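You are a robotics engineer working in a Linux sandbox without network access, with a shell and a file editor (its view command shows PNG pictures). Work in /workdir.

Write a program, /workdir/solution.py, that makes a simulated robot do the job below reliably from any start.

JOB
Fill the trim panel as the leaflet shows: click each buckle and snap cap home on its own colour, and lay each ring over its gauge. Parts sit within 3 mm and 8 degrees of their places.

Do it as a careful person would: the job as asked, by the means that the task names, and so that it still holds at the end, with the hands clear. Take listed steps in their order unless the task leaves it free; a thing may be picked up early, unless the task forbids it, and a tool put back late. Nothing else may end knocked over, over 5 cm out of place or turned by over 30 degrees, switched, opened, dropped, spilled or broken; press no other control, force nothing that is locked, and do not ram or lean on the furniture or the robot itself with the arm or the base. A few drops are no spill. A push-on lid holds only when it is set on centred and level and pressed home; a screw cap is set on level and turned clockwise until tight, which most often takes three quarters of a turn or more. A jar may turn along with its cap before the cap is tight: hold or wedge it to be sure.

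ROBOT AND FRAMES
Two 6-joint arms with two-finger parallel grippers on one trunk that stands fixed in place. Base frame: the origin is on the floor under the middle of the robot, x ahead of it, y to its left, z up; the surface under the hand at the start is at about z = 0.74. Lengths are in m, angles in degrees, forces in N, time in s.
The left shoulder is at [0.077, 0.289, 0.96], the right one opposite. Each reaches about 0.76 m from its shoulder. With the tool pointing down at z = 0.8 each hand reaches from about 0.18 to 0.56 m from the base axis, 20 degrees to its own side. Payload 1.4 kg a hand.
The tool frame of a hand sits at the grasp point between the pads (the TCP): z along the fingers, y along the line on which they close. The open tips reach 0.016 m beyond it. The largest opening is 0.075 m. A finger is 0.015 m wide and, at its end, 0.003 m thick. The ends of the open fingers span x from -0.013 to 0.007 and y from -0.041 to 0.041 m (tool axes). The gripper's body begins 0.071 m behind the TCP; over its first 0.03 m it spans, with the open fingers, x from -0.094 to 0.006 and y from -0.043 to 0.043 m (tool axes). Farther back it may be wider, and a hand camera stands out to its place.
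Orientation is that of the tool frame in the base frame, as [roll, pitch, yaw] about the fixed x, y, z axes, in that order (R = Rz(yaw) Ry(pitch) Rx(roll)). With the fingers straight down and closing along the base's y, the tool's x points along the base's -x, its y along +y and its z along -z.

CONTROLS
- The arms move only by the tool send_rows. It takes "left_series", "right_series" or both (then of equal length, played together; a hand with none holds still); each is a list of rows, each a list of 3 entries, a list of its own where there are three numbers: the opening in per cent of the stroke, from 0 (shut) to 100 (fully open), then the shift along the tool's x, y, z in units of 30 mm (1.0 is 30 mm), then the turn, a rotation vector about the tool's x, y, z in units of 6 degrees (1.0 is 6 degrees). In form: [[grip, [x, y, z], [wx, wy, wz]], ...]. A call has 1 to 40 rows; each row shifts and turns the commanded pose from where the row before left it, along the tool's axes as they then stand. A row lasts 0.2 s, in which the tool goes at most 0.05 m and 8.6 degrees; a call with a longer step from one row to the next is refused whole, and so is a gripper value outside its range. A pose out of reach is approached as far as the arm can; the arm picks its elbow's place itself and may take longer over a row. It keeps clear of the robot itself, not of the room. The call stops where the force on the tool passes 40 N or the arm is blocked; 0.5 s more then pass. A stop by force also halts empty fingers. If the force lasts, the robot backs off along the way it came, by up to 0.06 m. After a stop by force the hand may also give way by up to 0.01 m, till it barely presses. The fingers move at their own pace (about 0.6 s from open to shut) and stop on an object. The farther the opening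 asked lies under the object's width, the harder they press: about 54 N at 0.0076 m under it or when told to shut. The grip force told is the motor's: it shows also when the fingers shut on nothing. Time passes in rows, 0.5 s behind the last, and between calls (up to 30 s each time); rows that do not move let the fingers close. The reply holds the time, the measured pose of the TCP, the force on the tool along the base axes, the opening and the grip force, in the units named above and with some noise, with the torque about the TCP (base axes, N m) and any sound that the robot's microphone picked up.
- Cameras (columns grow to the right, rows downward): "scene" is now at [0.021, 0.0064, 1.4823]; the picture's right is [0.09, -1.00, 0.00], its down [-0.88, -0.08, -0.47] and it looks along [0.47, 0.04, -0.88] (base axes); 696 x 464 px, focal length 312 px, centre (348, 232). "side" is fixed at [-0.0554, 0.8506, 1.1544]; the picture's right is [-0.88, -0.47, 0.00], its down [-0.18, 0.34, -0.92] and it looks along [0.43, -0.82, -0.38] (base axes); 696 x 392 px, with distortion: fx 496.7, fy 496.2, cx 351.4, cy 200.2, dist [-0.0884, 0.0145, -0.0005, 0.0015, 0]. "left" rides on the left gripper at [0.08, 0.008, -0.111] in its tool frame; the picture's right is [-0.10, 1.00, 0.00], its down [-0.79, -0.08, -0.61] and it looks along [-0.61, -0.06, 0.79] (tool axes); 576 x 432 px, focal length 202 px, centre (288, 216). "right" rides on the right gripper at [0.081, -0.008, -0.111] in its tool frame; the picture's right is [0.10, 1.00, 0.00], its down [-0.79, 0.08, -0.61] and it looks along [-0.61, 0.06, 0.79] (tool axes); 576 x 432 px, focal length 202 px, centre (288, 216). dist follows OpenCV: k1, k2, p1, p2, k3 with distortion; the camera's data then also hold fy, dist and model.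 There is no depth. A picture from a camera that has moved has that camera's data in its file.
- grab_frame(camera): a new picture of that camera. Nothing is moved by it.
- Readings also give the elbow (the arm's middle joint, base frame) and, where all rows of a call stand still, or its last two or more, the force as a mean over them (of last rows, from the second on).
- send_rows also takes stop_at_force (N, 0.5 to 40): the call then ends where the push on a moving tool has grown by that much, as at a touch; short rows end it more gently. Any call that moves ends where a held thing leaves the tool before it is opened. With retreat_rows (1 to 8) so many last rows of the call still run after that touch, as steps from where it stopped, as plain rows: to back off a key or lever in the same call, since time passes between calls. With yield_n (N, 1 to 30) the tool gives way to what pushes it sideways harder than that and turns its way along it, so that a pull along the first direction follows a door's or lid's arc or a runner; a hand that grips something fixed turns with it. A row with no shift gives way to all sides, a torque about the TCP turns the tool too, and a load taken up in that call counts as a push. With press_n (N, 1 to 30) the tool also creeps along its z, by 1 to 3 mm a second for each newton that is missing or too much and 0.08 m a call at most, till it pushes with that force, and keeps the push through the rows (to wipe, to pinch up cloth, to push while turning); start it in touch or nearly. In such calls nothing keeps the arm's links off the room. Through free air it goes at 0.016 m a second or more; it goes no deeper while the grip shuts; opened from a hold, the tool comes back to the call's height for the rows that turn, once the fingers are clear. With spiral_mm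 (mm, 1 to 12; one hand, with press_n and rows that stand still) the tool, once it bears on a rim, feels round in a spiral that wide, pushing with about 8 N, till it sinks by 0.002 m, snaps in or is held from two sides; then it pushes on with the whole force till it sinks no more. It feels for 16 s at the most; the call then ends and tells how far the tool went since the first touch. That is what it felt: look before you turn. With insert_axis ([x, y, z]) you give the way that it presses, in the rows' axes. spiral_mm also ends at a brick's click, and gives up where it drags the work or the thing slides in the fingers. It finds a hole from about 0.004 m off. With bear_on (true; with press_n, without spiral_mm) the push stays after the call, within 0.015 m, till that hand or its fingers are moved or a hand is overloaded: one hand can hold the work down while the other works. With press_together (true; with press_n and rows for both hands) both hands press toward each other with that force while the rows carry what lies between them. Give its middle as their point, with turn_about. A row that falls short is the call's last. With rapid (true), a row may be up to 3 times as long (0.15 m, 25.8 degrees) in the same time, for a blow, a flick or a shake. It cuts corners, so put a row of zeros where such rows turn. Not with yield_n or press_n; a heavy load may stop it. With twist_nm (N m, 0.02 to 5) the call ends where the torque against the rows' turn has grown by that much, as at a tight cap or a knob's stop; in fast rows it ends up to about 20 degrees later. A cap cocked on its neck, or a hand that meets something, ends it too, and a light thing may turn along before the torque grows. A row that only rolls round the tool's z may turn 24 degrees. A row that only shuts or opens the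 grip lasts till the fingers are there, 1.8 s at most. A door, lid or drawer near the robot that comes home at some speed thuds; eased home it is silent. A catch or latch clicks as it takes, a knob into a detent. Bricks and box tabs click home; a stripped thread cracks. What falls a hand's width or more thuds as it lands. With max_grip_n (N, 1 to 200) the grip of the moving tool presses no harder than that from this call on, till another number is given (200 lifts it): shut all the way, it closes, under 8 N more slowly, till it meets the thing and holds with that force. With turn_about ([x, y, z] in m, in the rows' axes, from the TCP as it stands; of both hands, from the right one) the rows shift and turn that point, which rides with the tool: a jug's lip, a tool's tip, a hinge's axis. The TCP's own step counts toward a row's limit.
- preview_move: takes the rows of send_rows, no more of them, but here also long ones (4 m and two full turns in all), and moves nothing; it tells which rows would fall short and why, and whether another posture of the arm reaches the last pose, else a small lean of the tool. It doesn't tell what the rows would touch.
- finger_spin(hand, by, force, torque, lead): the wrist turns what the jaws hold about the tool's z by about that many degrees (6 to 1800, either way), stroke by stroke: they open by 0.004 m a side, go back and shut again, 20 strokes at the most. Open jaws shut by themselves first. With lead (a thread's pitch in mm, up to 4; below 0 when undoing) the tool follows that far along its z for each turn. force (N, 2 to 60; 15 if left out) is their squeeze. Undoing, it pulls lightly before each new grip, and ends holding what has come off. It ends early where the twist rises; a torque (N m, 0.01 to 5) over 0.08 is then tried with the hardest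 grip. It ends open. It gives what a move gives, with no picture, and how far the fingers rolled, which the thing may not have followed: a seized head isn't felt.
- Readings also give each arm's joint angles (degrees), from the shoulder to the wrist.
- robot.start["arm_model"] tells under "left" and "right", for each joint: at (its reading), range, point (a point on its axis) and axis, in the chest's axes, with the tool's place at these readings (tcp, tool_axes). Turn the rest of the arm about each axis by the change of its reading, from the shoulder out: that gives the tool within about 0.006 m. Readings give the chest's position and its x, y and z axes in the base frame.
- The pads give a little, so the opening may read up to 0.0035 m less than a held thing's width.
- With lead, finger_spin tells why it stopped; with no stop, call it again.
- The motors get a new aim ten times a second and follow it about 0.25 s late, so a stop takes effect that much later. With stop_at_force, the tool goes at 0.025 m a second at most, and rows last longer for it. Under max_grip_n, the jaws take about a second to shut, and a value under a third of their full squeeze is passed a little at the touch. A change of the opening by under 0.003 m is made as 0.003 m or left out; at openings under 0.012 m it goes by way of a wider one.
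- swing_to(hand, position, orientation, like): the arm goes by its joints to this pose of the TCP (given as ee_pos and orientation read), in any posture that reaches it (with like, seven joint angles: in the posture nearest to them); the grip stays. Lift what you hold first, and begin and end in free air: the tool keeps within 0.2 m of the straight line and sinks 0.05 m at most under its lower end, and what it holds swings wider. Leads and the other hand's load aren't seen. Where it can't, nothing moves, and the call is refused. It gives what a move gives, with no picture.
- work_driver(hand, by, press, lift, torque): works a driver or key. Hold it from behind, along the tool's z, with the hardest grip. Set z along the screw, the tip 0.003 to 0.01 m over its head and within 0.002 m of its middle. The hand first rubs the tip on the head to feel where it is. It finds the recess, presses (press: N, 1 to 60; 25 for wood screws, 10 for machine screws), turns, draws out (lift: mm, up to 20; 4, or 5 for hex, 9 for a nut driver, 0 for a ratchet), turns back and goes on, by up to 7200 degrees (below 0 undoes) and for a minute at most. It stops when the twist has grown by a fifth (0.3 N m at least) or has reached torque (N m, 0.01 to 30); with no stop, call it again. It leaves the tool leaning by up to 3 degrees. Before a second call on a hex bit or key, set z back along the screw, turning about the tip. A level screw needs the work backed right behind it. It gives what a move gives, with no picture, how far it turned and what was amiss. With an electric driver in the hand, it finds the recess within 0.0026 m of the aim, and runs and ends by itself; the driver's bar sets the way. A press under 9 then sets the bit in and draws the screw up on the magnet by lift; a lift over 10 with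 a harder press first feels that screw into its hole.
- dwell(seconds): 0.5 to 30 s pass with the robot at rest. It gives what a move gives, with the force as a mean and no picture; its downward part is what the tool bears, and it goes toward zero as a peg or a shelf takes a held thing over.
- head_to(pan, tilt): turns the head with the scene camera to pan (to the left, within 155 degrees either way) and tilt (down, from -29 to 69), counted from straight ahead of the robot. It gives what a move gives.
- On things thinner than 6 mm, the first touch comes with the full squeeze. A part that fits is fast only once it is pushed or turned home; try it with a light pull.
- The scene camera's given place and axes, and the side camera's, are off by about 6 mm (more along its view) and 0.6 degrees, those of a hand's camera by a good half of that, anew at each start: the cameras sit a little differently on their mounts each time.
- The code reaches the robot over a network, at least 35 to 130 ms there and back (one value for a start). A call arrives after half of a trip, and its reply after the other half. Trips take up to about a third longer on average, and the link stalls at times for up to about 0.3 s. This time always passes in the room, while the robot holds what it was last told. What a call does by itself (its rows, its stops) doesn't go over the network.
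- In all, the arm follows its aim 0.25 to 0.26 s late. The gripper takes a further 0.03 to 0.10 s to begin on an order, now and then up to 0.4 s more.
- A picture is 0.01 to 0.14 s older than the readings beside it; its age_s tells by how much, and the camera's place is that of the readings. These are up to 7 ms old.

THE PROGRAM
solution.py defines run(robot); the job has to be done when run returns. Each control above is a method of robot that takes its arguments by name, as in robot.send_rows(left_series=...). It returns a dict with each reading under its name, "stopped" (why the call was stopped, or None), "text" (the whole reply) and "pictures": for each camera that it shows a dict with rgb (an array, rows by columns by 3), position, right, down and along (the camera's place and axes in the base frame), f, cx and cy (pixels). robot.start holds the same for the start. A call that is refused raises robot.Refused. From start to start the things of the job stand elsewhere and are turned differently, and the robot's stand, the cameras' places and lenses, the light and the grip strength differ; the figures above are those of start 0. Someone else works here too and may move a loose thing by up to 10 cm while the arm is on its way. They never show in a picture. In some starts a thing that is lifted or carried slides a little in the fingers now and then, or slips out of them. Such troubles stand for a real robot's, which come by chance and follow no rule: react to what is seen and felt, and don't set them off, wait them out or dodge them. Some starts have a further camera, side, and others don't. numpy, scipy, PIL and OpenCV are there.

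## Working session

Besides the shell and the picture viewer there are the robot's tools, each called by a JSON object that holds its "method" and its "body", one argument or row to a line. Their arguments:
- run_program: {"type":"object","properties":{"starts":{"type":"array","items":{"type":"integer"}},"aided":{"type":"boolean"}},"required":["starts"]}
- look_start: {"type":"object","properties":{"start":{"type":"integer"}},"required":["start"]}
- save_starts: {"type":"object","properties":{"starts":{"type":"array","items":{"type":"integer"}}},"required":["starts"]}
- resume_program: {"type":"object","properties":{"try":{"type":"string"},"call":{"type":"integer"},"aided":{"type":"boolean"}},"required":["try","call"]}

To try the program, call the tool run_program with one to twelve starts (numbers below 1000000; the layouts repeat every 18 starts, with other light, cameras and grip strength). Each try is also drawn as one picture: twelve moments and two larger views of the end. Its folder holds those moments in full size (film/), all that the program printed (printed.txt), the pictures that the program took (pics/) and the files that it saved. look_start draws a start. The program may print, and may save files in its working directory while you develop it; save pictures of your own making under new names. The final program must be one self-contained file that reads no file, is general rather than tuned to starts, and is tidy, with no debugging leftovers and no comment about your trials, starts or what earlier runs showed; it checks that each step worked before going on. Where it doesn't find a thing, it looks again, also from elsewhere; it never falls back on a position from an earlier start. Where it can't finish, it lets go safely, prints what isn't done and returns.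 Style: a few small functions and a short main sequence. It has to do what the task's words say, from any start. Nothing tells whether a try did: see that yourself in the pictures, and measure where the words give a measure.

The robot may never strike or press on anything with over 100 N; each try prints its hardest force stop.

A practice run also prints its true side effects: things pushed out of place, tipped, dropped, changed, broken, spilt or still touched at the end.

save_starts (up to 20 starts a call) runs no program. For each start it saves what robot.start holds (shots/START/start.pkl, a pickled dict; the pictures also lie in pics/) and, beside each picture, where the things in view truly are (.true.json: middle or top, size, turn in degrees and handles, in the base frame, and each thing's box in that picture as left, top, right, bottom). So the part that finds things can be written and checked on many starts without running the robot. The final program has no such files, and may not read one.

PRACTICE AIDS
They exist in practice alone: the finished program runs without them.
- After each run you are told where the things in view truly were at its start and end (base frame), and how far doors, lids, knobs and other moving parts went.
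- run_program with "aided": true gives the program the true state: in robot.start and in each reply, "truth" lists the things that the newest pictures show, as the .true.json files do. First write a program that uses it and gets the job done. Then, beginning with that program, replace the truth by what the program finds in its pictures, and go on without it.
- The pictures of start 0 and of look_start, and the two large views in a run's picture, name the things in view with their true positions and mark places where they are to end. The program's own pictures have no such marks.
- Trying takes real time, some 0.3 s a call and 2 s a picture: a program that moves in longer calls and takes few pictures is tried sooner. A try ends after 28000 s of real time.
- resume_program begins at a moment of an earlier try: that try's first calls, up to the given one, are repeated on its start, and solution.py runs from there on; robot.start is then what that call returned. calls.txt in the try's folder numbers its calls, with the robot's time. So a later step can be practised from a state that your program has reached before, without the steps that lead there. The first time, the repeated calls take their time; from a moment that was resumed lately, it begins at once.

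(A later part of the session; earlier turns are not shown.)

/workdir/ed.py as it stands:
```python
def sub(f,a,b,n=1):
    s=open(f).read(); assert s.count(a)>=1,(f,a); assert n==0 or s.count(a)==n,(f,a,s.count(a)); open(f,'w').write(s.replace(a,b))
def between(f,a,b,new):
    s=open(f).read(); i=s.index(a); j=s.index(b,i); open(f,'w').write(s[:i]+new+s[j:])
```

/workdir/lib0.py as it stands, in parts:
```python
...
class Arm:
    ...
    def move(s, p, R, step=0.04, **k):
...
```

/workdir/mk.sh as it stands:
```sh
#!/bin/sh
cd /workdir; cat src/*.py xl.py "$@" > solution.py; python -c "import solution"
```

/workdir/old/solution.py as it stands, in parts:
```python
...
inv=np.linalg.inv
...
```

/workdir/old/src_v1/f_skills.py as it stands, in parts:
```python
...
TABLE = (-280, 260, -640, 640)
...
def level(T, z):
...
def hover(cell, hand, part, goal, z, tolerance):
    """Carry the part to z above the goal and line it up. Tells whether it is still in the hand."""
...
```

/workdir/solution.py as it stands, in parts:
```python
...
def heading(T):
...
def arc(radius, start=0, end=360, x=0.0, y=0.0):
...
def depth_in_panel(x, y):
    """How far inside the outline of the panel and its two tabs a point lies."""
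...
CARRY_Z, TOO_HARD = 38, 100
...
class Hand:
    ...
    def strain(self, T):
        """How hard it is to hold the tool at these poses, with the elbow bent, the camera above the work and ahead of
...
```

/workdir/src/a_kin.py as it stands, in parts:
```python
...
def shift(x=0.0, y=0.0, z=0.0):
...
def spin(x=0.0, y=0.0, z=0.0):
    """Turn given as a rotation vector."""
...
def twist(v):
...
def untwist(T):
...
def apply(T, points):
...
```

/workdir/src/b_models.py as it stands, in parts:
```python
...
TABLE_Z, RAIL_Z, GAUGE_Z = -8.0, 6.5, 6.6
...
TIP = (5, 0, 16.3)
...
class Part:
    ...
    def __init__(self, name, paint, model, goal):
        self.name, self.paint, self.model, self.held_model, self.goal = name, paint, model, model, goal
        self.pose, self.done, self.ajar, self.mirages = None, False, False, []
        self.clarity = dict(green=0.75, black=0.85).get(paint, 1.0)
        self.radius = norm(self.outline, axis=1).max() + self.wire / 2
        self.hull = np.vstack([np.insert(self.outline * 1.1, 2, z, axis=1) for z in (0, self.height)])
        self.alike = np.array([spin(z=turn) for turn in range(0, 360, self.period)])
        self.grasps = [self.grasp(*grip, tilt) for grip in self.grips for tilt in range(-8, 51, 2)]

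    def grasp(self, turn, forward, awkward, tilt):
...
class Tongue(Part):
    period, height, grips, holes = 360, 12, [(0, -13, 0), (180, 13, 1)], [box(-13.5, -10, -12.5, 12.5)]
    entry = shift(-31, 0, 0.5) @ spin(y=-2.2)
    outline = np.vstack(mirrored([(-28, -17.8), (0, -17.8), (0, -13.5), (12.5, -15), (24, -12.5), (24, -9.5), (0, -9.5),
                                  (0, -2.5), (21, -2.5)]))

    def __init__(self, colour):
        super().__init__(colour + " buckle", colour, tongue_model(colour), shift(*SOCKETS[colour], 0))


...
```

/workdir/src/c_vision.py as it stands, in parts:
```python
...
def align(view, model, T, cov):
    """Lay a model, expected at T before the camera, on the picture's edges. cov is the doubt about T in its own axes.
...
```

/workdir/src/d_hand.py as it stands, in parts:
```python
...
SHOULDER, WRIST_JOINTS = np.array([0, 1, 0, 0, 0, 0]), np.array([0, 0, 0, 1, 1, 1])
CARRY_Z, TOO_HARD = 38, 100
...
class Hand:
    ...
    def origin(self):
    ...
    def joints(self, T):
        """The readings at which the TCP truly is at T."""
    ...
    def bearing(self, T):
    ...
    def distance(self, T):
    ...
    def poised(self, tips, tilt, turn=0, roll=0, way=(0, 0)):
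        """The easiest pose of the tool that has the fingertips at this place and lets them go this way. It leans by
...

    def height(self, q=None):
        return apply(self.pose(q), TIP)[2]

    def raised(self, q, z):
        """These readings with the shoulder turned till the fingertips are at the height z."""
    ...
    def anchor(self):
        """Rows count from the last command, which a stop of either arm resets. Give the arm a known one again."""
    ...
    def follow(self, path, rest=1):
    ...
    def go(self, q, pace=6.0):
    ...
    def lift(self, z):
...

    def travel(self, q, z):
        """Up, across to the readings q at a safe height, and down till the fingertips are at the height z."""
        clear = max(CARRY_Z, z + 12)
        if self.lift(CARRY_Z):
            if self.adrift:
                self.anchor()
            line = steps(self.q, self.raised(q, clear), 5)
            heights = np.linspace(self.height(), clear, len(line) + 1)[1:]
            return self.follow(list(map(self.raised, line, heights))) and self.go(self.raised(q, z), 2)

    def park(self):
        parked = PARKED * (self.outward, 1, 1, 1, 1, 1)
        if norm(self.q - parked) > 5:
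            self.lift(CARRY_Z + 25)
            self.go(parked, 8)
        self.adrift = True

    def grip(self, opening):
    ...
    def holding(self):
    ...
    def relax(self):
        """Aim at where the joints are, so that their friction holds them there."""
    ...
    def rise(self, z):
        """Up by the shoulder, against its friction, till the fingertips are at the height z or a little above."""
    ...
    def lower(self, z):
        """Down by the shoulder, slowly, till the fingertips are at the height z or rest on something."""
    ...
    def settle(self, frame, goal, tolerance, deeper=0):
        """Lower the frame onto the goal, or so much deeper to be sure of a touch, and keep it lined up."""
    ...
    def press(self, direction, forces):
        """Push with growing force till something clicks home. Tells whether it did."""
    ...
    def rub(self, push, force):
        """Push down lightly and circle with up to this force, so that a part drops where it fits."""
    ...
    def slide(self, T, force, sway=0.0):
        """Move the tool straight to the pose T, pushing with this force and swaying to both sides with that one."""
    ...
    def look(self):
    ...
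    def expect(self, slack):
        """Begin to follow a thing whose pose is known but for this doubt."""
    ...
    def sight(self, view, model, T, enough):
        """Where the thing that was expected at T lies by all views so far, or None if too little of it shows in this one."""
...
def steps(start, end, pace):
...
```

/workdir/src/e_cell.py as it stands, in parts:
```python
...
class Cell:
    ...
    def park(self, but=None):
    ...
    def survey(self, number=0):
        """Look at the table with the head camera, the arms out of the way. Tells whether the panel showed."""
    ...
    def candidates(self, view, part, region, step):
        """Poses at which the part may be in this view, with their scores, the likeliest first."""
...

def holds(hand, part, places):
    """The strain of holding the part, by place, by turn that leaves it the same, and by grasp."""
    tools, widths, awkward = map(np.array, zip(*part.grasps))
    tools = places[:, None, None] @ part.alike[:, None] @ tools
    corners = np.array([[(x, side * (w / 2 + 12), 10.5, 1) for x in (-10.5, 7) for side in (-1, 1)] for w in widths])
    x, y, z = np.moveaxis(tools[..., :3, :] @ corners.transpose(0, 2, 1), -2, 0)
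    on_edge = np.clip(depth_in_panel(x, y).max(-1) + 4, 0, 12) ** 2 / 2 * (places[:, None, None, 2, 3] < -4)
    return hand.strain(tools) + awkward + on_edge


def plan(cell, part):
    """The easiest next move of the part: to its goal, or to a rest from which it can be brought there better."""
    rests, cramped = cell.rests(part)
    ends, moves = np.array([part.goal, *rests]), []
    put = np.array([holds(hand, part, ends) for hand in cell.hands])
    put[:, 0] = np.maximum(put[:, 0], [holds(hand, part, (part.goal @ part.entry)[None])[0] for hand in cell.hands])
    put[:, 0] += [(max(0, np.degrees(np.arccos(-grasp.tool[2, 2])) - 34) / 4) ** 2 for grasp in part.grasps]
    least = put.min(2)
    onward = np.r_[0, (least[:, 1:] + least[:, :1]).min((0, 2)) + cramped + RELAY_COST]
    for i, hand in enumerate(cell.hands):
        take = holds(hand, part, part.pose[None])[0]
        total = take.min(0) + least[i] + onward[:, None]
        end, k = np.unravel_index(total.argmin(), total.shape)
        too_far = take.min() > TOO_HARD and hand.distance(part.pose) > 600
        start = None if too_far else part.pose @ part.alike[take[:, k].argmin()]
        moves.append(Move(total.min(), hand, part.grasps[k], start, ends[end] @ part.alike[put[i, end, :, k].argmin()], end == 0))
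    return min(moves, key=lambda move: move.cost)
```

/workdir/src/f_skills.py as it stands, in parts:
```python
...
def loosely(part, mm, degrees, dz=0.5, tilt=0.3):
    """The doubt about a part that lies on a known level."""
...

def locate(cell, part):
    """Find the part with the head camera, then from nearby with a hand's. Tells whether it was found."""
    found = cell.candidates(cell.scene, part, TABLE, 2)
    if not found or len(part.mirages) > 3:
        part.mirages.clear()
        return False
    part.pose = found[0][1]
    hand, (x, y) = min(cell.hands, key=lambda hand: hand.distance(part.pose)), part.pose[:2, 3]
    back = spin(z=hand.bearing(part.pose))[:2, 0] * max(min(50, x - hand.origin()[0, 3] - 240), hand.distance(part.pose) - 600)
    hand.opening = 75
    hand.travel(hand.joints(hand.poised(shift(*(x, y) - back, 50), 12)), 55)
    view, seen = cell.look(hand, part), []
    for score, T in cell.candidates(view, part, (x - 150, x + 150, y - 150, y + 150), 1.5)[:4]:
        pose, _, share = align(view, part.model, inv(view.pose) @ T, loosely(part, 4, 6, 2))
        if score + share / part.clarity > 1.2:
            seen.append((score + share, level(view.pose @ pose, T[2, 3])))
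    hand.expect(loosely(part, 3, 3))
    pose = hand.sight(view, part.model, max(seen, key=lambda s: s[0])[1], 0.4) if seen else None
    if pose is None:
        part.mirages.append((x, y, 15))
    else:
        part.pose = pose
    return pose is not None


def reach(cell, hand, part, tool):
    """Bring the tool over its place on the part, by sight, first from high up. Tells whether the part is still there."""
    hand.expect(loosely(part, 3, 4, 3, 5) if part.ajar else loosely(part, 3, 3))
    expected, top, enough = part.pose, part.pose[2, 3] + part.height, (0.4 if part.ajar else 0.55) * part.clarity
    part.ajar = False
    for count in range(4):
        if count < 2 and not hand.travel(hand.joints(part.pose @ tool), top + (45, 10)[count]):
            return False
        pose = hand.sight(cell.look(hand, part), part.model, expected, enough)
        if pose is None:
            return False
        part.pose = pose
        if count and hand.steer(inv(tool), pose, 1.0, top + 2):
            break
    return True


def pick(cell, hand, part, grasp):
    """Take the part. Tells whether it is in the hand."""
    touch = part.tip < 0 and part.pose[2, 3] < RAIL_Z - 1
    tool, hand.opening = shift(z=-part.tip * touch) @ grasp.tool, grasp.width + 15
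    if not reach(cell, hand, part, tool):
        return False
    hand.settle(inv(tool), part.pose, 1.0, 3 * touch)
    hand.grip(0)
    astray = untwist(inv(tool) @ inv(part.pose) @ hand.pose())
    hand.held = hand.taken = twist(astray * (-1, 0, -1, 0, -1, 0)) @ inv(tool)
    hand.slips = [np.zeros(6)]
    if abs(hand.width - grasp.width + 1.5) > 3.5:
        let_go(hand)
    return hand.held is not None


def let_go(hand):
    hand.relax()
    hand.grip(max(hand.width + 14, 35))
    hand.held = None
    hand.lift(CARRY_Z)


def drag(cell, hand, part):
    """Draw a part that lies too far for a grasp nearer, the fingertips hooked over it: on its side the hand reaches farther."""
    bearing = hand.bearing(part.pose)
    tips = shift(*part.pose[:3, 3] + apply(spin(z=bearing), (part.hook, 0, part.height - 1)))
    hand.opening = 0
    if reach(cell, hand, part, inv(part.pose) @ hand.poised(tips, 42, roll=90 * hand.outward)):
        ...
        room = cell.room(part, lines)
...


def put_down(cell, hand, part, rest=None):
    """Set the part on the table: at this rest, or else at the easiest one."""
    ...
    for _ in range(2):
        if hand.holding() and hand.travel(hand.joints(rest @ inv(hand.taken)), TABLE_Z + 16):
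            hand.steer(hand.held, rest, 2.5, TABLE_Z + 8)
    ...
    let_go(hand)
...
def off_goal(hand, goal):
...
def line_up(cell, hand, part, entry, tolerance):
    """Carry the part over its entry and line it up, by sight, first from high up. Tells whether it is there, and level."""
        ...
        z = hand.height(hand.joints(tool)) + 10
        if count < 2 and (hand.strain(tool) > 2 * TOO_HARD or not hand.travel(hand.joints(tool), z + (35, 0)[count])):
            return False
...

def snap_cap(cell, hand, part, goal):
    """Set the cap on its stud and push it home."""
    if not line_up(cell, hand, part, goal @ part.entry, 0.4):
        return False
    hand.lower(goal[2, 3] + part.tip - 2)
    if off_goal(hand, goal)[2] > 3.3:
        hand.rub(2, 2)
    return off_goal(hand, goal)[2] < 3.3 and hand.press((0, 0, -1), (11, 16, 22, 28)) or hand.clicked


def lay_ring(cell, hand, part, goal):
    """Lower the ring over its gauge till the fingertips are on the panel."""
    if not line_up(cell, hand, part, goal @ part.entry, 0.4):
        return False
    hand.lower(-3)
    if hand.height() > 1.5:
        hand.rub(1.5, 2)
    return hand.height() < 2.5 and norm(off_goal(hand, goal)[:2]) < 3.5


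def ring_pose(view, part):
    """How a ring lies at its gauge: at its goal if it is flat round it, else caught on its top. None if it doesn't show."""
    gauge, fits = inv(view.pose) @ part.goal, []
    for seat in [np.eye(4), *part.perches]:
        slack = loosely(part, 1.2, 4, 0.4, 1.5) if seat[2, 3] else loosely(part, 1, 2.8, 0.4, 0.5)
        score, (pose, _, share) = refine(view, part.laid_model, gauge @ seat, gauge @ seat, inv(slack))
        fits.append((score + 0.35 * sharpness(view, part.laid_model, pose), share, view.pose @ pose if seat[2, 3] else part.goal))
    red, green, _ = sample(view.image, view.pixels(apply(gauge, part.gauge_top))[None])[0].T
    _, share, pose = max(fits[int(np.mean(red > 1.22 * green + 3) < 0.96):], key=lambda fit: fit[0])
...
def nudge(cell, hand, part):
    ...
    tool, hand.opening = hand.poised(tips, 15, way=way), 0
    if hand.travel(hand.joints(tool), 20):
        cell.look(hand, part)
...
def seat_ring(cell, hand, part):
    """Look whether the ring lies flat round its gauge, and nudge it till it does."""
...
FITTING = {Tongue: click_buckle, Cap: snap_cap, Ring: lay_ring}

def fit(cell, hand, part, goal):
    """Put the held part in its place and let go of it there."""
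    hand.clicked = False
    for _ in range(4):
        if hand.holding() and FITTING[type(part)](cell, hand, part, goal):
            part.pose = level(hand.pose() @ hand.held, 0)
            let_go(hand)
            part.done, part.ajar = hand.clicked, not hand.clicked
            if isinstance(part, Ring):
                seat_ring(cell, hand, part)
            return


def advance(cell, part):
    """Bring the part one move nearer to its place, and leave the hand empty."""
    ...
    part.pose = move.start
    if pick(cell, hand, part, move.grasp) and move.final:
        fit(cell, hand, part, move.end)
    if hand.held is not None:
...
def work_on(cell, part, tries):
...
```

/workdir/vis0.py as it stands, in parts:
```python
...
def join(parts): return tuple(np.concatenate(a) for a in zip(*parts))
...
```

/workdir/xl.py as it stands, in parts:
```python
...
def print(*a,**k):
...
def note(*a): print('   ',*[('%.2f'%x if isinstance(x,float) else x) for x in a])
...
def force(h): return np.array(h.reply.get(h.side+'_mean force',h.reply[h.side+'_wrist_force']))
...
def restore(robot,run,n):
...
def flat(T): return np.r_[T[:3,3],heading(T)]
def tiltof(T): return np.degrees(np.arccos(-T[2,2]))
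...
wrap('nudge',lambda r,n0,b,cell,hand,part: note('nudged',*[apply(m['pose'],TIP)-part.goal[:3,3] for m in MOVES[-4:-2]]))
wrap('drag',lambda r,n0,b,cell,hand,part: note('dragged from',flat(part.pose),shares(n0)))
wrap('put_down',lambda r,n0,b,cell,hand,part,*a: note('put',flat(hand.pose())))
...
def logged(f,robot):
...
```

View /workdir/v/a.png

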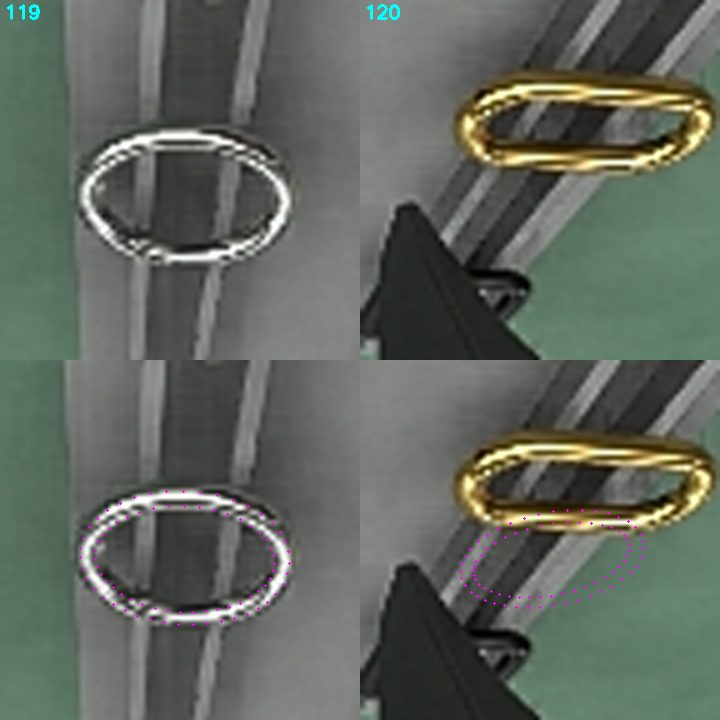

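```bash
cd /workdir; python - <<'E'
from ed import *
F='src/f_skills.py'
between(F,'def locate(','def reach(','''def locate(cell, part):
    """Find the part with the head camera, then from nearby with a hand's. Tells whether it was found.
    After misses it looks from other sides, and in the end a fainter likeness will do."""
    found = cell.candidates(cell.scene, part, TABLE, 2)
    part.pose = found[0][1] if found and len(part.mirages) < 3 else part.goal
    hand, (x, y) = min(cell.hands, key=lambda hand: hand.distance(part.pose)), part.pose[:2, 3]
    back = spin(z=hand.bearing(part.pose))[:2, 0] * max(min(50, x - hand.origin()[0, 3] - 240), hand.distance(part.pose) - 600)
    hand.opening = 75
    hand.travel(hand.joints(hand.poised(shift(*(x, y) - back, 50), 12, (0, 15, -15)[part.misses % 3])), 55)
    view, seen = cell.look(hand, part), []
    for score, T in cell.candidates(view, part, (x - 150, x + 150, y - 150, y + 150), 1.5)[:4]:
        pose, _, share = align(view, part.model, inv(view.pose) @ T, loosely(part, 4, 6, 2))
        if score + share / part.clarity > (1.12 if part.misses < 3 else 1.0):
            seen.append((score + share, level(view.pose @ pose, T[2, 3])))
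    hand.expect(loosely(part, 3, 3))
    pose = hand.sight(view, part.model, max(seen, key=lambda s: s[0])[1], 0.4 * part.clarity) if seen else None
    if pose is None:
        part.mirages, part.misses = [] if part.pose is part.goal else [*part.mirages, (x, y, 15)], part.misses + 1
    else:
        part.pose = pose
    if isinstance(part, Ring) and norm((part.pose - part.goal)[:2, 3]) < 20:
        seat_ring(cell, hand, part)
    return (pose is not None or part.ajar) and not part.done


''')
sub('src/b_models.py','''        self.pose, self.done, self.ajar, self.mirages = None, False, False, []''','''        self.pose, self.done, self.ajar, self.mirages, self.misses = None, False, False, [], 0''')
sub(F,'''    expected, top, enough = part.pose, part.pose[2, 3] + part.height, (0.4 if part.ajar else 0.55) * part.clarity
    part.ajar = False
''','''    expected, top, enough = part.pose, part.pose[2, 3] + part.height, (0.4 if part.ajar else 0.48) * part.clarity
    part.ajar = False
''')
sub(F,'''expected, enough)
        if pose is None:''','''expected, 0.7 * enough if count else enough)
        if pose is None:''')
between(F,'def pick(','def let_go(','''def close_on(hand, pose, tool):
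    """Shut the fingers on a part at this pose; the tool was meant to be at this place on it."""
    hand.grip(0)
    astray = untwist(inv(tool) @ inv(pose) @ hand.pose())
    hand.held = hand.taken = twist(astray * (-1, 0, -1, 0, -1, 0)) @ inv(tool)
    hand.slips = [np.zeros(6)]


def pick(cell, hand, part, grasp):
    """Take the part. Tells whether it is in the hand."""
    touch = part.tip < 0 and part.pose[2, 3] < RAIL_Z - 1
    tool = shift(z=-part.tip * touch) @ grasp.tool
    hand.opening = min(75, grasp.width + 15 + 16 * hand.sweep(part.pose @ tool))
    if not reach(cell, hand, part, tool):
        return False
    hand.settle(inv(tool), part.pose, 1.0, 3 * touch)
    close_on(hand, part.pose, tool)
    if abs(hand.width - grasp.width + 1) > 3:
        let_go(hand)
    return hand.held is not None


''')
sub('src/d_hand.py','''    def height(self, q=None):''','''    def sweep(self, T):
        """How far the tool at T moves along the line of its fingers for each millimetre that the shoulder lowers it."""
        q = self.joints(T)
        step = (self.pose(q + SHOULDER) - self.pose(q))[:3, 3]
        return abs(step @ T[:3, 1] / step[2])

    def height(self, q=None):''')
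between(F,'def snap_cap(','def ring_pose(','''def snap_cap(cell, hand, part, goal):
    """Set the cap on its stud and push it home. If the fingertips come to a stop first, take it higher up."""
    if not line_up(cell, hand, part, goal @ part.entry, 0.4):
        return False
    hand.lower(goal[2, 3] + part.tip - 2)
    if off_goal(hand, goal)[2] > 3.3:
        hand.rub(2, 2)
    pose = hand.pose() @ hand.held
    if off_goal(hand, goal)[2] < 3.3 and not hand.press((0, 0, -1), (11, 16, 22)):
        hand.grip(hand.width + 10)
        if not hand.clicked:
            hand.rise(goal[2, 3] + part.tip + 0.5)
            close_on(hand, pose, inv(hand.taken))
            hand.press((0, 0, -1), (16, 22, 28))
    return hand.clicked


def lay_ring(cell, hand, part, goal):
    """Lower the ring over its gauge till the fingertips are on the panel."""
    if not line_up(cell, hand, part, goal @ part.entry, 0.4):
        return False
    hand.lower(-3)
    if hand.height() > 1.5:
        hand.rub(1.5, 2)
    return hand.height() < 7.5 and norm(off_goal(hand, goal)[:2]) < 7


''')
between(F,'def fit(','def advance(','''def fit(cell, hand, part, goal):
    """Put the held part in its place and let go of it there."""
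    hand.clicked = False
    for _ in range(3):
        if hand.holding() and FITTING[type(part)](cell, hand, part, goal):
            part.pose = level(hand.pose() @ hand.held, 0)
            let_go(hand)
            part.done, part.ajar = hand.clicked, not hand.clicked
    if isinstance(part, Ring) and not hand.holding():
        let_go(hand)
        seat_ring(cell, hand, part)


''')
sub(F,'''def let_go(hand):
    hand.relax()
    hand.grip(max(hand.width + 14, 35))
    hand.held = None
    hand.lift(CARRY_Z)''','''def let_go(hand):
    if hand.held is not None:
        hand.relax()
        hand.grip(max(hand.width + 14, 35))
        hand.held = None
        hand.lift(CARRY_Z)''')
sub('src/b_models.py','[(0, -13, 0), (180, 13, 1)]','[(0, -17, 0), (180, 15, 1)]')
E
grep -n "== white cap" runs/039_start99/out.txt | head -2; grep -n "== white buckle" runs/039_start98/out.txt | head -2; grep -n "== white buckle\|== green buckle" runs/039_start99/out.txt | head -2
cat > x17.py <<'E'

def job(robot):
    cell=restore(robot,'039_start99',N); part=cell.parts[11]
    for way,f in (((0,-60),3),((0,-60),1.5),((-15,40),3)):
        cell.survey(); locate(cell,part); hand=cell.hands[1]; builtins.print('at',flat(part.pose))
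        tips=shift(*part.pose[:2,3],part.pose[2,3]+part.height); hand.opening=0
        if reach(cell,hand,part,inv(part.pose)@hand.poised(tips,42,roll=90*hand.outward)):
            hand.lower(tips[2,3]-3); a=apply(hand.pose(),TIP); hand.slide(shift(*way)@hand.pose(),(0,0,-f)); builtins.print(a,apply(hand.pose(),TIP),hand.q,force(hand))
        hand.lift(CARRY_Z)
    cell.survey(); locate(cell,part); builtins.print('at',flat(part.pose))
def run(robot): logged(job,robot)
E
```

```text
175:== white cap call 820
179:== white cap call 846
20:== white buckle call 100
25:== white buckle call 136
27:== white buckle call 140
41:== green buckle call 189
```

```bash
cd /workdir; echo "N=820" >> x17.py; ./mk.sh x17.py
```

```text
(no output)
```

{"method": "resume_program", "body": {
  "try": "039_start99",
  "call": 820,
  "aided": true
}}

```text
start 99: the program ran to its end; ended at 1444 s after 84 calls; force stops 1, the hardest at 40 N; side effects: none; picture: runs/044_start99/film.png
truly, at the start (base frame, m): round ring middle [0.529, -0.491, 0.757], turned -110.0 degrees; d-shaped ring middle [0.48, -0.38, 0.757], turned -110.0 degrees; square ring middle [0.636, -0.436, 0.757], turned -110.0 degrees; triangle ring middle [0.455, -0.465, 0.757], turned -110.0 degrees; oval ring middle [0.558, -0.408, 0.757], turned -110.0 degrees; buckle tongue middle [0.559, 0.247, 0.746], turned -68.0 degrees; buckle tongue middle [0.467, 0.203, 0.746], turned -105.0 degrees; buckle tongue middle [0.619, 0.178, 0.746], turned -112.0 degrees; buckle tongue middle [0.712, 0.183, 0.746], turned -93.0 degrees; buckle tongue middle [0.449, 0.287, 0.746], turned -88.0 degrees; buckle tongue middle [0.547, 0.185, 0.746], turned -93.0 degrees; snap cap middle [0.438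, 0.018, 0.745], turned 46.0 degrees; snap cap middle [0.587, 0.392, 0.745], turned -171.0 degrees; snap cap middle [0.437, -0.191, 0.745], turned 89.0 degrees; snap cap middle [0.426, -0.05, 0.745], turned 67.0 degrees; snap cap middle [0.418, 0.118, 0.745], turned 81.0 degrees
truly, at the end (base frame, m): round ring middle [0.529, -0.491, 0.757], turned -110.0 degrees; d-shaped ring middle [0.48, -0.38, 0.757], turned -110.0 degrees; square ring middle [0.636, -0.436, 0.757], turned -110.0 degrees; triangle ring middle [0.455, -0.465, 0.757], turned -110.0 degrees; oval ring middle [0.558, -0.408, 0.757], turned -110.0 degrees; buckle tongue middle [0.512, 0.065, 0.754], turned -90.0 degrees; buckle tongue middle [0.512, -0.001, 0.754], turned -90.0 degrees; buckle tongue middle [0.512, -0.067, 0.754], turned -90.0 degrees; buckle tongue middle [0.422, -0.114, 0.746], turned -120.0 degrees; buckle tongue middle [0.512, -0.199, 0.754], turned -90.0 degrees; buckle tongue middle [0.512, -0.265, 0.754], turned -90.0 degrees; snap cap middle [0.613, 0.065, 0.756], turned 46.0 degrees; snap cap middle [0.613, -0.001, 0.756], turned 142.0 degrees; snap cap middle [0.613, -0.067, 0.756], turned 89.0 degrees; snap cap middle [0.613, -0.133, 0.756], turned 51.0 degrees; snap cap middle [0.613, -0.199, 0.756], turned 48.0 degrees
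at [160.1 -68.1  -8.    0. ]
[158.5 -67.    2.5] [ 151.7 -103.4   -9.4] [ 11.5  78.1  45.9   0.2  -2.3 -88.7] [10.2  5.1 -3.3]
at [160.6 -68.2  -8.    0. ]
[161.4 -68.7   1.8] [ 158.6 -126.8   -6.7] [  9.8  78.9  44.8  -0.9  -1.3 -88.5] [ 8.2  2.2 -4.4]
at [160.7 -70.8  -8.    0. ]
[159.6 -71.7   3. ] [143.  -45.5  -6.2] [ 19.   80.6  40.6   2.6   8.1 -83.7] [11.8  1.6 -3.5]
at [182.3 -43.5  -8.   -0. ]
```

```bash
cd /workdir; python - <<'E'
from ed import *
F='src/f_skills.py'
between(F,'def drag(','def put_down(','''def way_nearer(cell, hand, part):
    """The first leg of a free way for the part towards the arm, in the axes of its bearing: out to the side, or straight in."""
    pulls = np.concatenate([arc(length, 150, 210)[::6] for length in range(15, 100, 5)])
    legs = np.array([((-0.1 * side, side * hand.outward), pull) for side in range(0, 241, 20) for pull in pulls])
    shares = np.clip(np.linspace((0, -1), (2, 1), 29), 0, 1)
    lines = part.pose[:2, 3] + shares @ legs @ spin(z=hand.bearing(part.pose))[:2, :2].T
    room = cell.room(part, lines)
    tight = np.maximum(0, np.minimum(room[:, :1], part.radius + 10) - room).max(1)
    far = np.maximum(norm(lines[:, -1] - hand.origin()[:2, 3], axis=1), 645)
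    aside, pull = legs[np.argmin(far + 3 * tight + 0.06 * norm(legs, axis=2).sum(1))]
    return aside * min(1, 90 / norm(aside)) if aside.any() else pull


def drag(cell, hand, part):
    """Move a part that lies too far for a grasp with the shut fingertips: on its side the hand reaches farther."""
    axes, way = spin(z=hand.bearing(part.pose)), way_nearer(cell, hand, part)
    behind = (part.outline @ (inv(axes) @ part.pose)[1, :2] * -hand.outward).max() + part.wire / 2 + 5
    start = (3, -behind * hand.outward) if abs(way[1]) > abs(way[0]) else (part.hook, 6 * hand.outward)
    tips, hand.opening = shift(*part.pose[:3, 3] + apply(axes, (*start, part.height - 1))), 0
    if reach(cell, hand, part, inv(part.pose) @ hand.poised(tips, 42, roll=90 * hand.outward)):
        hand.lower(part.pose[2, 3] + 2)
        hand.slide(shift(*apply(axes, (*way * (1 + 5 / norm(way)), 0))) @ hand.pose(), (0, 0, -2))
    hand.lift(CARRY_Z)


''')
sub(F,'''    if pick(cell, hand, part, move.grasp) and move.final:
        fit(cell, hand, part, move.end)''','''    if not pick(cell, hand, part, move.grasp):
        part.misses += 1
    elif move.final:
        fit(cell, hand, part, move.end)''')
E2='src/e_cell.py'
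sub(E2,'''        too_far = take.min() > TOO_HARD and''','''        too_far = take.min() > TOO_HARD / (1 + part.misses) and''')
between(E2,'def holds(','def plan(','''def holds(hand, part, places, room=None):
    """The strain of holding the part, by place, by turn that leaves it the same, and by grasp. On the table, the open
    fingers are to keep off the panel, and off other things if room tells how far those are."""
    tools, widths, awkward = map(np.array, zip(*part.grasps))
    tools = places[:, None, None] @ part.alike[:, None] @ tools
    corners = np.array([[(x, side * (w / 2 + 12), 10.5, 1) for x in (-10.5, 7) for side in (-1, 1)] for w in widths])
    points = (corners @ tools.swapaxes(-1, -2))[..., :2]
    blocked = np.clip(depth_in_panel(points[..., 0], points[..., 1]).max(-1) + 4, 0, 12) ** 2 / 2
    if room:
        blocked += np.maximum(0, 7 - room(part, points[0].reshape(len(part.alike), -1, 2)).reshape(*blocked.shape, 4)).max(-1) * 2
    return hand.strain(tools) + awkward + blocked * (places[:, None, None, 2, 3] < -4)


''')
sub(E2,'take = holds(hand, part, part.pose[None])[0]','take = holds(hand, part, part.pose[None], cell.room)[0]')
sub('xl.py',"note('dragged from',flat(part.pose),shares(n0))","note('dragged from',flat(part.pose),shares(n0),*[apply(m['pose'],TIP) for m in MOVES[-3:-1]])")
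E
cat > x17.py <<'E'

def job(robot):
    cell=restore(robot,RUN,N); part=cell.parts[K]
    work_on(cell,part,8); cell.park()
    builtins.print('\n'.join(' '.join(l.split())[:170] for l in open('out.txt') if not l.startswith('==')))
def run(robot): logged(job,robot)
E
echo "RUN,N,K='039_start99',820,11" > x17a.py; ./mk.sh x17.py x17a.py; python - <<'E'
from solution import *
class R: pass
for run,n,k in (('039_start99',820,11),('039_start90',472,10)):
    cell=restore(R(),run,n); p=cell.parts[k]; p.pose=cell.candidates(cell.scene,p,TABLE,2)[0][1]; print(flat(p.pose))
    m=plan(cell,p); print(m.hand.side,m.cost,tiltof(m.grasp.tool),None if m.start is None else heading(m.start@m.grasp.tool)+180,way_nearer(cell,m.hand,p))
E
```

```text
[160. -68.  -8.   0.]
    plan right cost 1253 tilt 50 DRAG
right 1253.4718713431682 50.0 None [ -9.  -89.6]
[-152.  -38.   -8.    0.]
    plan left cost 1 tilt 20 final
left 1.3076544909882428 20.00000000000001 315.0 [-2. 20.]
```

{"method": "resume_program", "body": {
  "try": "039_start99",
  "call": 820,
  "aided": true
}}

```text
start 99: the program ran to its end; ended at 1623 s after 182 calls; force stops 0; side effects: none; picture: runs/045_start99/film.png
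truly, at the start (base frame, m): round ring middle [0.529, -0.491, 0.757], turned -110.0 degrees; d-shaped ring middle [0.48, -0.38, 0.757], turned -110.0 degrees; square ring middle [0.636, -0.436, 0.757], turned -110.0 degrees; triangle ring middle [0.455, -0.465, 0.757], turned -110.0 degrees; oval ring middle [0.558, -0.408, 0.757], turned -110.0 degrees; buckle tongue middle [0.559, 0.247, 0.746], turned -68.0 degrees; buckle tongue middle [0.467, 0.203, 0.746], turned -105.0 degrees; buckle tongue middle [0.619, 0.178, 0.746], turned -112.0 degrees; buckle tongue middle [0.712, 0.183, 0.746], turned -93.0 degrees; buckle tongue middle [0.449, 0.287, 0.746], turned -88.0 degrees; buckle tongue middle [0.547, 0.185, 0.746], turned -93.0 degrees; snap cap middle [0.438, 0.018, 0.745], turned 46.0 degrees; snap cap middle [0.587, 0.392, 0.745], turned -171.0 degrees; snap cap middle [0.437, -0.191, 0.745], turned 89.0 degrees; snap cap middle [0.426, -0.05, 0.745], turned 67.0 degrees; snap cap middle [0.418, 0.118, 0.745], turned 81.0 degrees
truly, at the end (base frame, m): round ring middle [0.529, -0.491, 0.757], turned -110.0 degrees; d-shaped ring middle [0.48, -0.38, 0.757], turned -110.0 degrees; square ring middle [0.636, -0.436, 0.757], turned -110.0 degrees; triangle ring middle [0.455, -0.465, 0.757], turned -110.0 degrees; oval ring middle [0.558, -0.408, 0.757], turned -110.0 degrees; buckle tongue middle [0.512, 0.065, 0.754], turned -90.0 degrees; buckle tongue middle [0.512, -0.001, 0.754], turned -90.0 degrees; buckle tongue middle [0.512, -0.067, 0.754], turned -90.0 degrees; buckle tongue middle [0.422, -0.114, 0.746], turned -120.0 degrees; buckle tongue middle [0.512, -0.199, 0.754], turned -90.0 degrees; buckle tongue middle [0.512, -0.265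, 0.754], turned -90.0 degrees; snap cap middle [0.613, 0.065, 0.756], turned 46.0 degrees; snap cap middle [0.613, -0.001, 0.756], turned 142.0 degrees; snap cap middle [0.613, -0.067, 0.756], turned 89.0 degrees; snap cap middle [0.613, -0.133, 0.756], turned 51.0 degrees; snap cap middle [0.613, -0.199, 0.756], turned 48.0 degrees
locate True [159.8 -68.2 -8. 0. ] 0:97/100,46,42,35,100 82/36/34 81/34/22
plan right cost 1248 tilt 50 DRAG
dragged from [159.2 -67.1 -8. -0. ] 1:27/100 2:26/92 3:24/92 [158.9 -53. -4.8] [ 165.5 -125.5 -6.3]
locate True [ 173.5 -133.3 -8. 0. ] 4:96/100,50,46,39,100 84/35/34 79/28/26
plan right cost 1369 tilt 50 DRAG
dragged from [ 172.9 -132.9 -8. 0. ] 5:24/100 6:19/96 7:20/96 [ 173.8 -119. -1.8] [ 173.7 -194.1 -2.8]
locate True [ 185.2 -196.6 -8. 0. ] 8:95/100,71,100 81/34/34 79/36
plan right cost 1556 tilt 50 DRAG
dragged from [ 186.3 -196.2 -8. 0. ] 9:9/100 10:4/96 11:7/92 [ 186.5 -182.7 -8. ] [ 184.2 -204.1 -8.9]
locate True [ 189. -215.8 -8. -0. ] 12:94/100,68,100 81/34/33 78/36
plan right cost 1643 tilt 50 DRAG
dragged from [ 190.4 -216. -8. -0. ] 13:3/100 14:5/100 15:5/96 [ 190.1 -202.9 -6.1] [ 187. -209.5 -8.3]
locate True [ 188.8 -219.1 -8. -0. ] 16:93/100,50,100 81/39/34 79/32
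plan right cost 1640 tilt 50 DRAG
dragged from [ 192.4 -219. -8. -0. ] 17:4/100 18:4/100 19:4/100 20:2/92 [ 191.5 -205.2 -8.6] [ 188.5 -218. -9.7]
locate True [ 190.2 -227.5 -8. 0. ] 21:93/100,72,42,100 82/39/35 79/27/15
plan right cost 1678 tilt 50 DRAG
dragged from [ 195.8 -227.4 -8. -0. ] 22:4/96 23:3/100 24:3/100 25:3/92 [ 197.8 -213. -3.5] [ 191.5 -234.9 -2.2]
locate True [ 195.8 -243.1 -8. 0. ] 26:90/100,39,35,100 83/35/33 77/23/15
plan right cost 1822 tilt 50 DRAG
dragged from [ 195.8 -243.1 -8. 0. ] 27:0/0 [ 204.8 -231.9 36.9] [ 202.6 -232.1 29.8]
locate True [ 195.7 -243.1 -8. -0. ] 28:92/100,39,100 82/38/33 79/22
plan right cost 1819 tilt 50 DRAG
STOPPED 1001 stopped in row 15 (right hand): the arm was blocked; the commanded pose is now the measured one
dragged from [ 195.7 -243.1 -8. -0. ] [ 45.4 -228.8 63.4] [ 43.2 -233.2 52.4]
```

```bash
cd /workdir; python - <<'E'
from ed import *
F='src/f_skills.py'
between(F,'def way_nearer(','def put_down(','''def way_nearer(cell, hand, part):
    """The first leg of a free way for the part towards the arm, in the axes of its bearing: out to the side, or straight in."""
    pulls = np.concatenate([arc(length, 160, 200)[::9] for length in range(15, 120, 5)])
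    asides = np.concatenate([arc(length, 95, 125)[::12] * (1, hand.outward) for length in range(30, 241, 30)])
    legs = np.array([(aside, pull) for aside in [(0, 0), *asides] for pull in pulls])
    shares = np.clip(np.linspace((0, -1), (2, 1), 29), 0, 1)
    lines = part.pose[:2, 3] + shares @ legs @ spin(z=hand.bearing(part.pose))[:2, :2].T
    room, lengths = cell.room(part, lines), norm(legs, axis=2)
    tight = np.maximum(0, np.minimum(room[:, :1], part.radius + 8) - room).max(1)
    far = np.maximum(norm(lines[:, -1] - hand.origin()[:2, 3], axis=1), 645)
    aside, pull = legs[np.argmin(far + 3 * tight + 0.04 * lengths.sum(1) + 10 * (lengths[:, 0] > 0))]
    return aside * min(1, 100 / norm(aside)) if aside.any() else pull


def drag(cell, hand, part):
    """Move a part that lies too far for a grasp with the shut fingertips: on its side the hand reaches farther."""
    x, y = way_nearer(cell, hand, part)
    pull = abs(x) > abs(y)
    turn = np.degrees(np.arctan(y / x if pull else -x / y))
    axes = spin(z=hand.bearing(part.pose) + turn)
    behind = (part.outline @ (inv(axes) @ part.pose)[1, :2] * -hand.outward).max() + part.wire / 2 + 5
    start, way = ((part.hook, 6 * hand.outward), (-1, 0, 0)) if pull else ((5, -behind * hand.outward), (0, hand.outward, 0))
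    tips, hand.opening = shift(*part.pose[:3, 3] + apply(axes, (*start, part.height - 1))), 0
    if reach(cell, hand, part, inv(part.pose) @ hand.poised(tips, 42, turn, 90 * hand.outward)):
        hand.lower(part.pose[2, 3] + 3)
        hand.slide(shift(*apply(axes, way) * (np.hypot(x, y) + 5)) @ hand.pose(), (0, 0, -0.5))
    hand.lift(CARRY_Z)


''')
sub(F,'''    part.ajar = False
    for count in range(4):
        if count < 2 and not hand.travel(hand.joints(part.pose @ tool), top + (45, 10)[count]):
            return False''','''    part.ajar = False
    for count in range(4):
        if count < 2 and not hand.hover(part.pose @ tool, top + (45, 10)[count]):
            return False''')
sub(F,'''        if count < 2 and (hand.strain(tool) > 2 * TOO_HARD or not hand.travel(hand.joints(tool), z + (35, 0)[count])):''','''        if count < 2 and not hand.hover(tool, z + (35, 0)[count]):''')
sub(F,'''    hand.travel(hand.joints(hand.poised(shift(*(x, y) - back, 50), 12, (0, 15, -15)[part.misses % 3])), 55)''','''    hand.hover(hand.poised(shift(*(x, y) - back, 50), 12, (0, 15, -15)[part.misses % 3]), 55)''')
sub(F,'''hand.travel(hand.joints(rest @ inv(hand.taken)), TABLE_Z + 16)''','''hand.hover(rest @ inv(hand.taken), TABLE_Z + 16)''')
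sub(F,'''hand.travel(hand.joints(tool), 20)''','''hand.hover(tool, 20)''')
between('src/d_hand.py','    def travel(','    def park(','''    def hover(self, T, z):
        """Up, across at a safe height, and down over the pose T till the fingertips are at the height z."""
        q, clear = self.joints(T), max(CARRY_Z, z + 12)
        if q[2] < 8 or self.strain(T) > 3 * TOO_HARD or not self.lift(CARRY_Z):
            return False
        if self.adrift:
            self.anchor()
        line = steps(self.q, self.raised(q, clear), 5)
        heights = np.linspace(self.height(), clear, len(line) + 1)[1:]
        return self.follow(list(map(self.raised, line, heights))) and self.go(self.raised(q, z), 2)

''')
E
grep -n "travel" src/*.py xl.py; ./mk.sh x17.py x17a.py
```

```text
(no output)
```

{"method": "resume_program", "body": {
  "try": "039_start99",
  "call": 820,
  "aided": true
}}

```text
start 99: the program ran to its end; ended at 1466 s after 82 calls; force stops 0; side effects: none; picture: runs/046_start99/film.png
truly, at the start (base frame, m): round ring middle [0.529, -0.491, 0.757], turned -110.0 degrees; d-shaped ring middle [0.48, -0.38, 0.757], turned -110.0 degrees; square ring middle [0.636, -0.436, 0.757], turned -110.0 degrees; triangle ring middle [0.455, -0.465, 0.757], turned -110.0 degrees; oval ring middle [0.558, -0.408, 0.757], turned -110.0 degrees; buckle tongue middle [0.559, 0.247, 0.746], turned -68.0 degrees; buckle tongue middle [0.467, 0.203, 0.746], turned -105.0 degrees; buckle tongue middle [0.619, 0.178, 0.746], turned -112.0 degrees; buckle tongue middle [0.712, 0.183, 0.746], turned -93.0 degrees; buckle tongue middle [0.449, 0.287, 0.746], turned -88.0 degrees; buckle tongue middle [0.547, 0.185, 0.746], turned -93.0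 degrees; snap cap middle [0.438, 0.018, 0.745], turned 46.0 degrees; snap cap middle [0.587, 0.392, 0.745], turned -171.0 degrees; snap cap middle [0.437, -0.191, 0.745], turned 89.0 degrees; snap cap middle [0.426, -0.05, 0.745], turned 67.0 degrees; snap cap middle [0.418, 0.118, 0.745], turned 81.0 degrees
truly, at the end (base frame, m): round ring middle [0.529, -0.491, 0.757], turned -110.0 degrees; d-shaped ring middle [0.48, -0.38, 0.757], turned -110.0 degrees; square ring middle [0.636, -0.436, 0.757], turned -110.0 degrees; triangle ring middle [0.455, -0.465, 0.757], turned -110.0 degrees; oval ring middle [0.558, -0.408, 0.757], turned -110.0 degrees; buckle tongue middle [0.512, 0.065, 0.754], turned -90.0 degrees; buckle tongue middle [0.512, -0.001, 0.754], turned -90.0 degrees; buckle tongue middle [0.512, -0.067, 0.754], turned -90.0 degrees; buckle tongue middle [0.422, -0.114, 0.746], turned -120.0 degrees; buckle tongue middle [0.512, -0.199, 0.754], turned -90.0 degrees; buckle tongue middle [0.512, -0.265, 0.754], turned -90.0 degrees; snap cap middle [0.613, 0.065, 0.756], turned 46.0 degrees; snap cap middle [0.613, -0.001, 0.756], turned 142.0 degrees; snap cap middle [0.613, -0.067, 0.756], turned 89.0 degrees; snap cap middle [0.613, -0.133, 0.756], turned 51.0 degrees; snap cap middle [0.613, -0.199, 0.756], turned 48.0 degrees
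locate True [160.3 -68.2 -8. 0. ] 0:94/100,42,39,35,100 82/36/34 79/26/26
plan right cost 1260 tilt 50 DRAG
dragged from [160.3 -68.2 -8. 0. ] [ 35.4 -88.4 62.3]
locate True [160.5 -68.3 -8. -0. ] 1:95/100,50,35,100 82/35/34 77/24/23
plan right cost 1263 tilt 50 DRAG
dragged from [160. -67.2 -8. 0. ] 2:26/100 3:23/100 4:18/100 5:19/96 [161.8 -53.4 -6.2] [ 172. -146.1 -6.7]
locate True [ 169.4 -155.5 -8. 0. ] 6:95/100,45,46,39,92 82/35/34 81/36/21
plan right cost 1210 tilt 50 DRAG
dragged from [ 169.4 -155.5 -8. 0. ] [-442.5 -407.1 154.7] [ 44.9 -160.6 62.7]
locate True [ 168.7 -155.7 -8. 0. ] 7:96/100,75,53,35,100 83/34/34 79/33/20
plan right cost 1190 tilt 50 DRAG
dragged from [ 168.7 -155.7 -8. 0. ] [-442.1 -407.6 156.9] [ 49.7 -160.7 61.5]
locate True [ 169.3 -155.8 -8. 0. ] 8:95/100,86,53,35,100 81/38/35 81/35/21
plan right cost 1203 tilt 50 DRAG
dragged from [ 169.3 -155.8 -8. 0. ] [-440.3 -411.1 156.3] [ 49.2 -159.2 62.3]
locate True [ 169.4 -155.5 -8. 0. ] 9:96/100,69,53,39,100 82/39/33 81/31/20
plan right cost 1204 tilt 50 DRAG
dragged from [ 169.4 -155.5 -8. 0. ] [-441. -409.2 151.6] [ 46.3 -159.7 59.5]
locate True [ 168.9 -155.7 -8. -0. ] 10:95/100,66,46,32,100 82/38/33 79/46/25
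plan right cost 1189 tilt 50 DRAG
dragged from [ 168.9 -155.7 -8. -0. ] [-440.4 -410.8 155.7] [ 48.4 -160.6 60. ]
locate True [ 169.2 -155.5 -8. 0. ] 11:96/100,42,57,39,100 83/37/34 78/34/27
plan right cost 1196 tilt 50 DRAG
dragged from [ 169.2 -155.5 -8. 0. ] [-440.6 -406.7 154.5] [ 48.8 -160.8 63.8]
```

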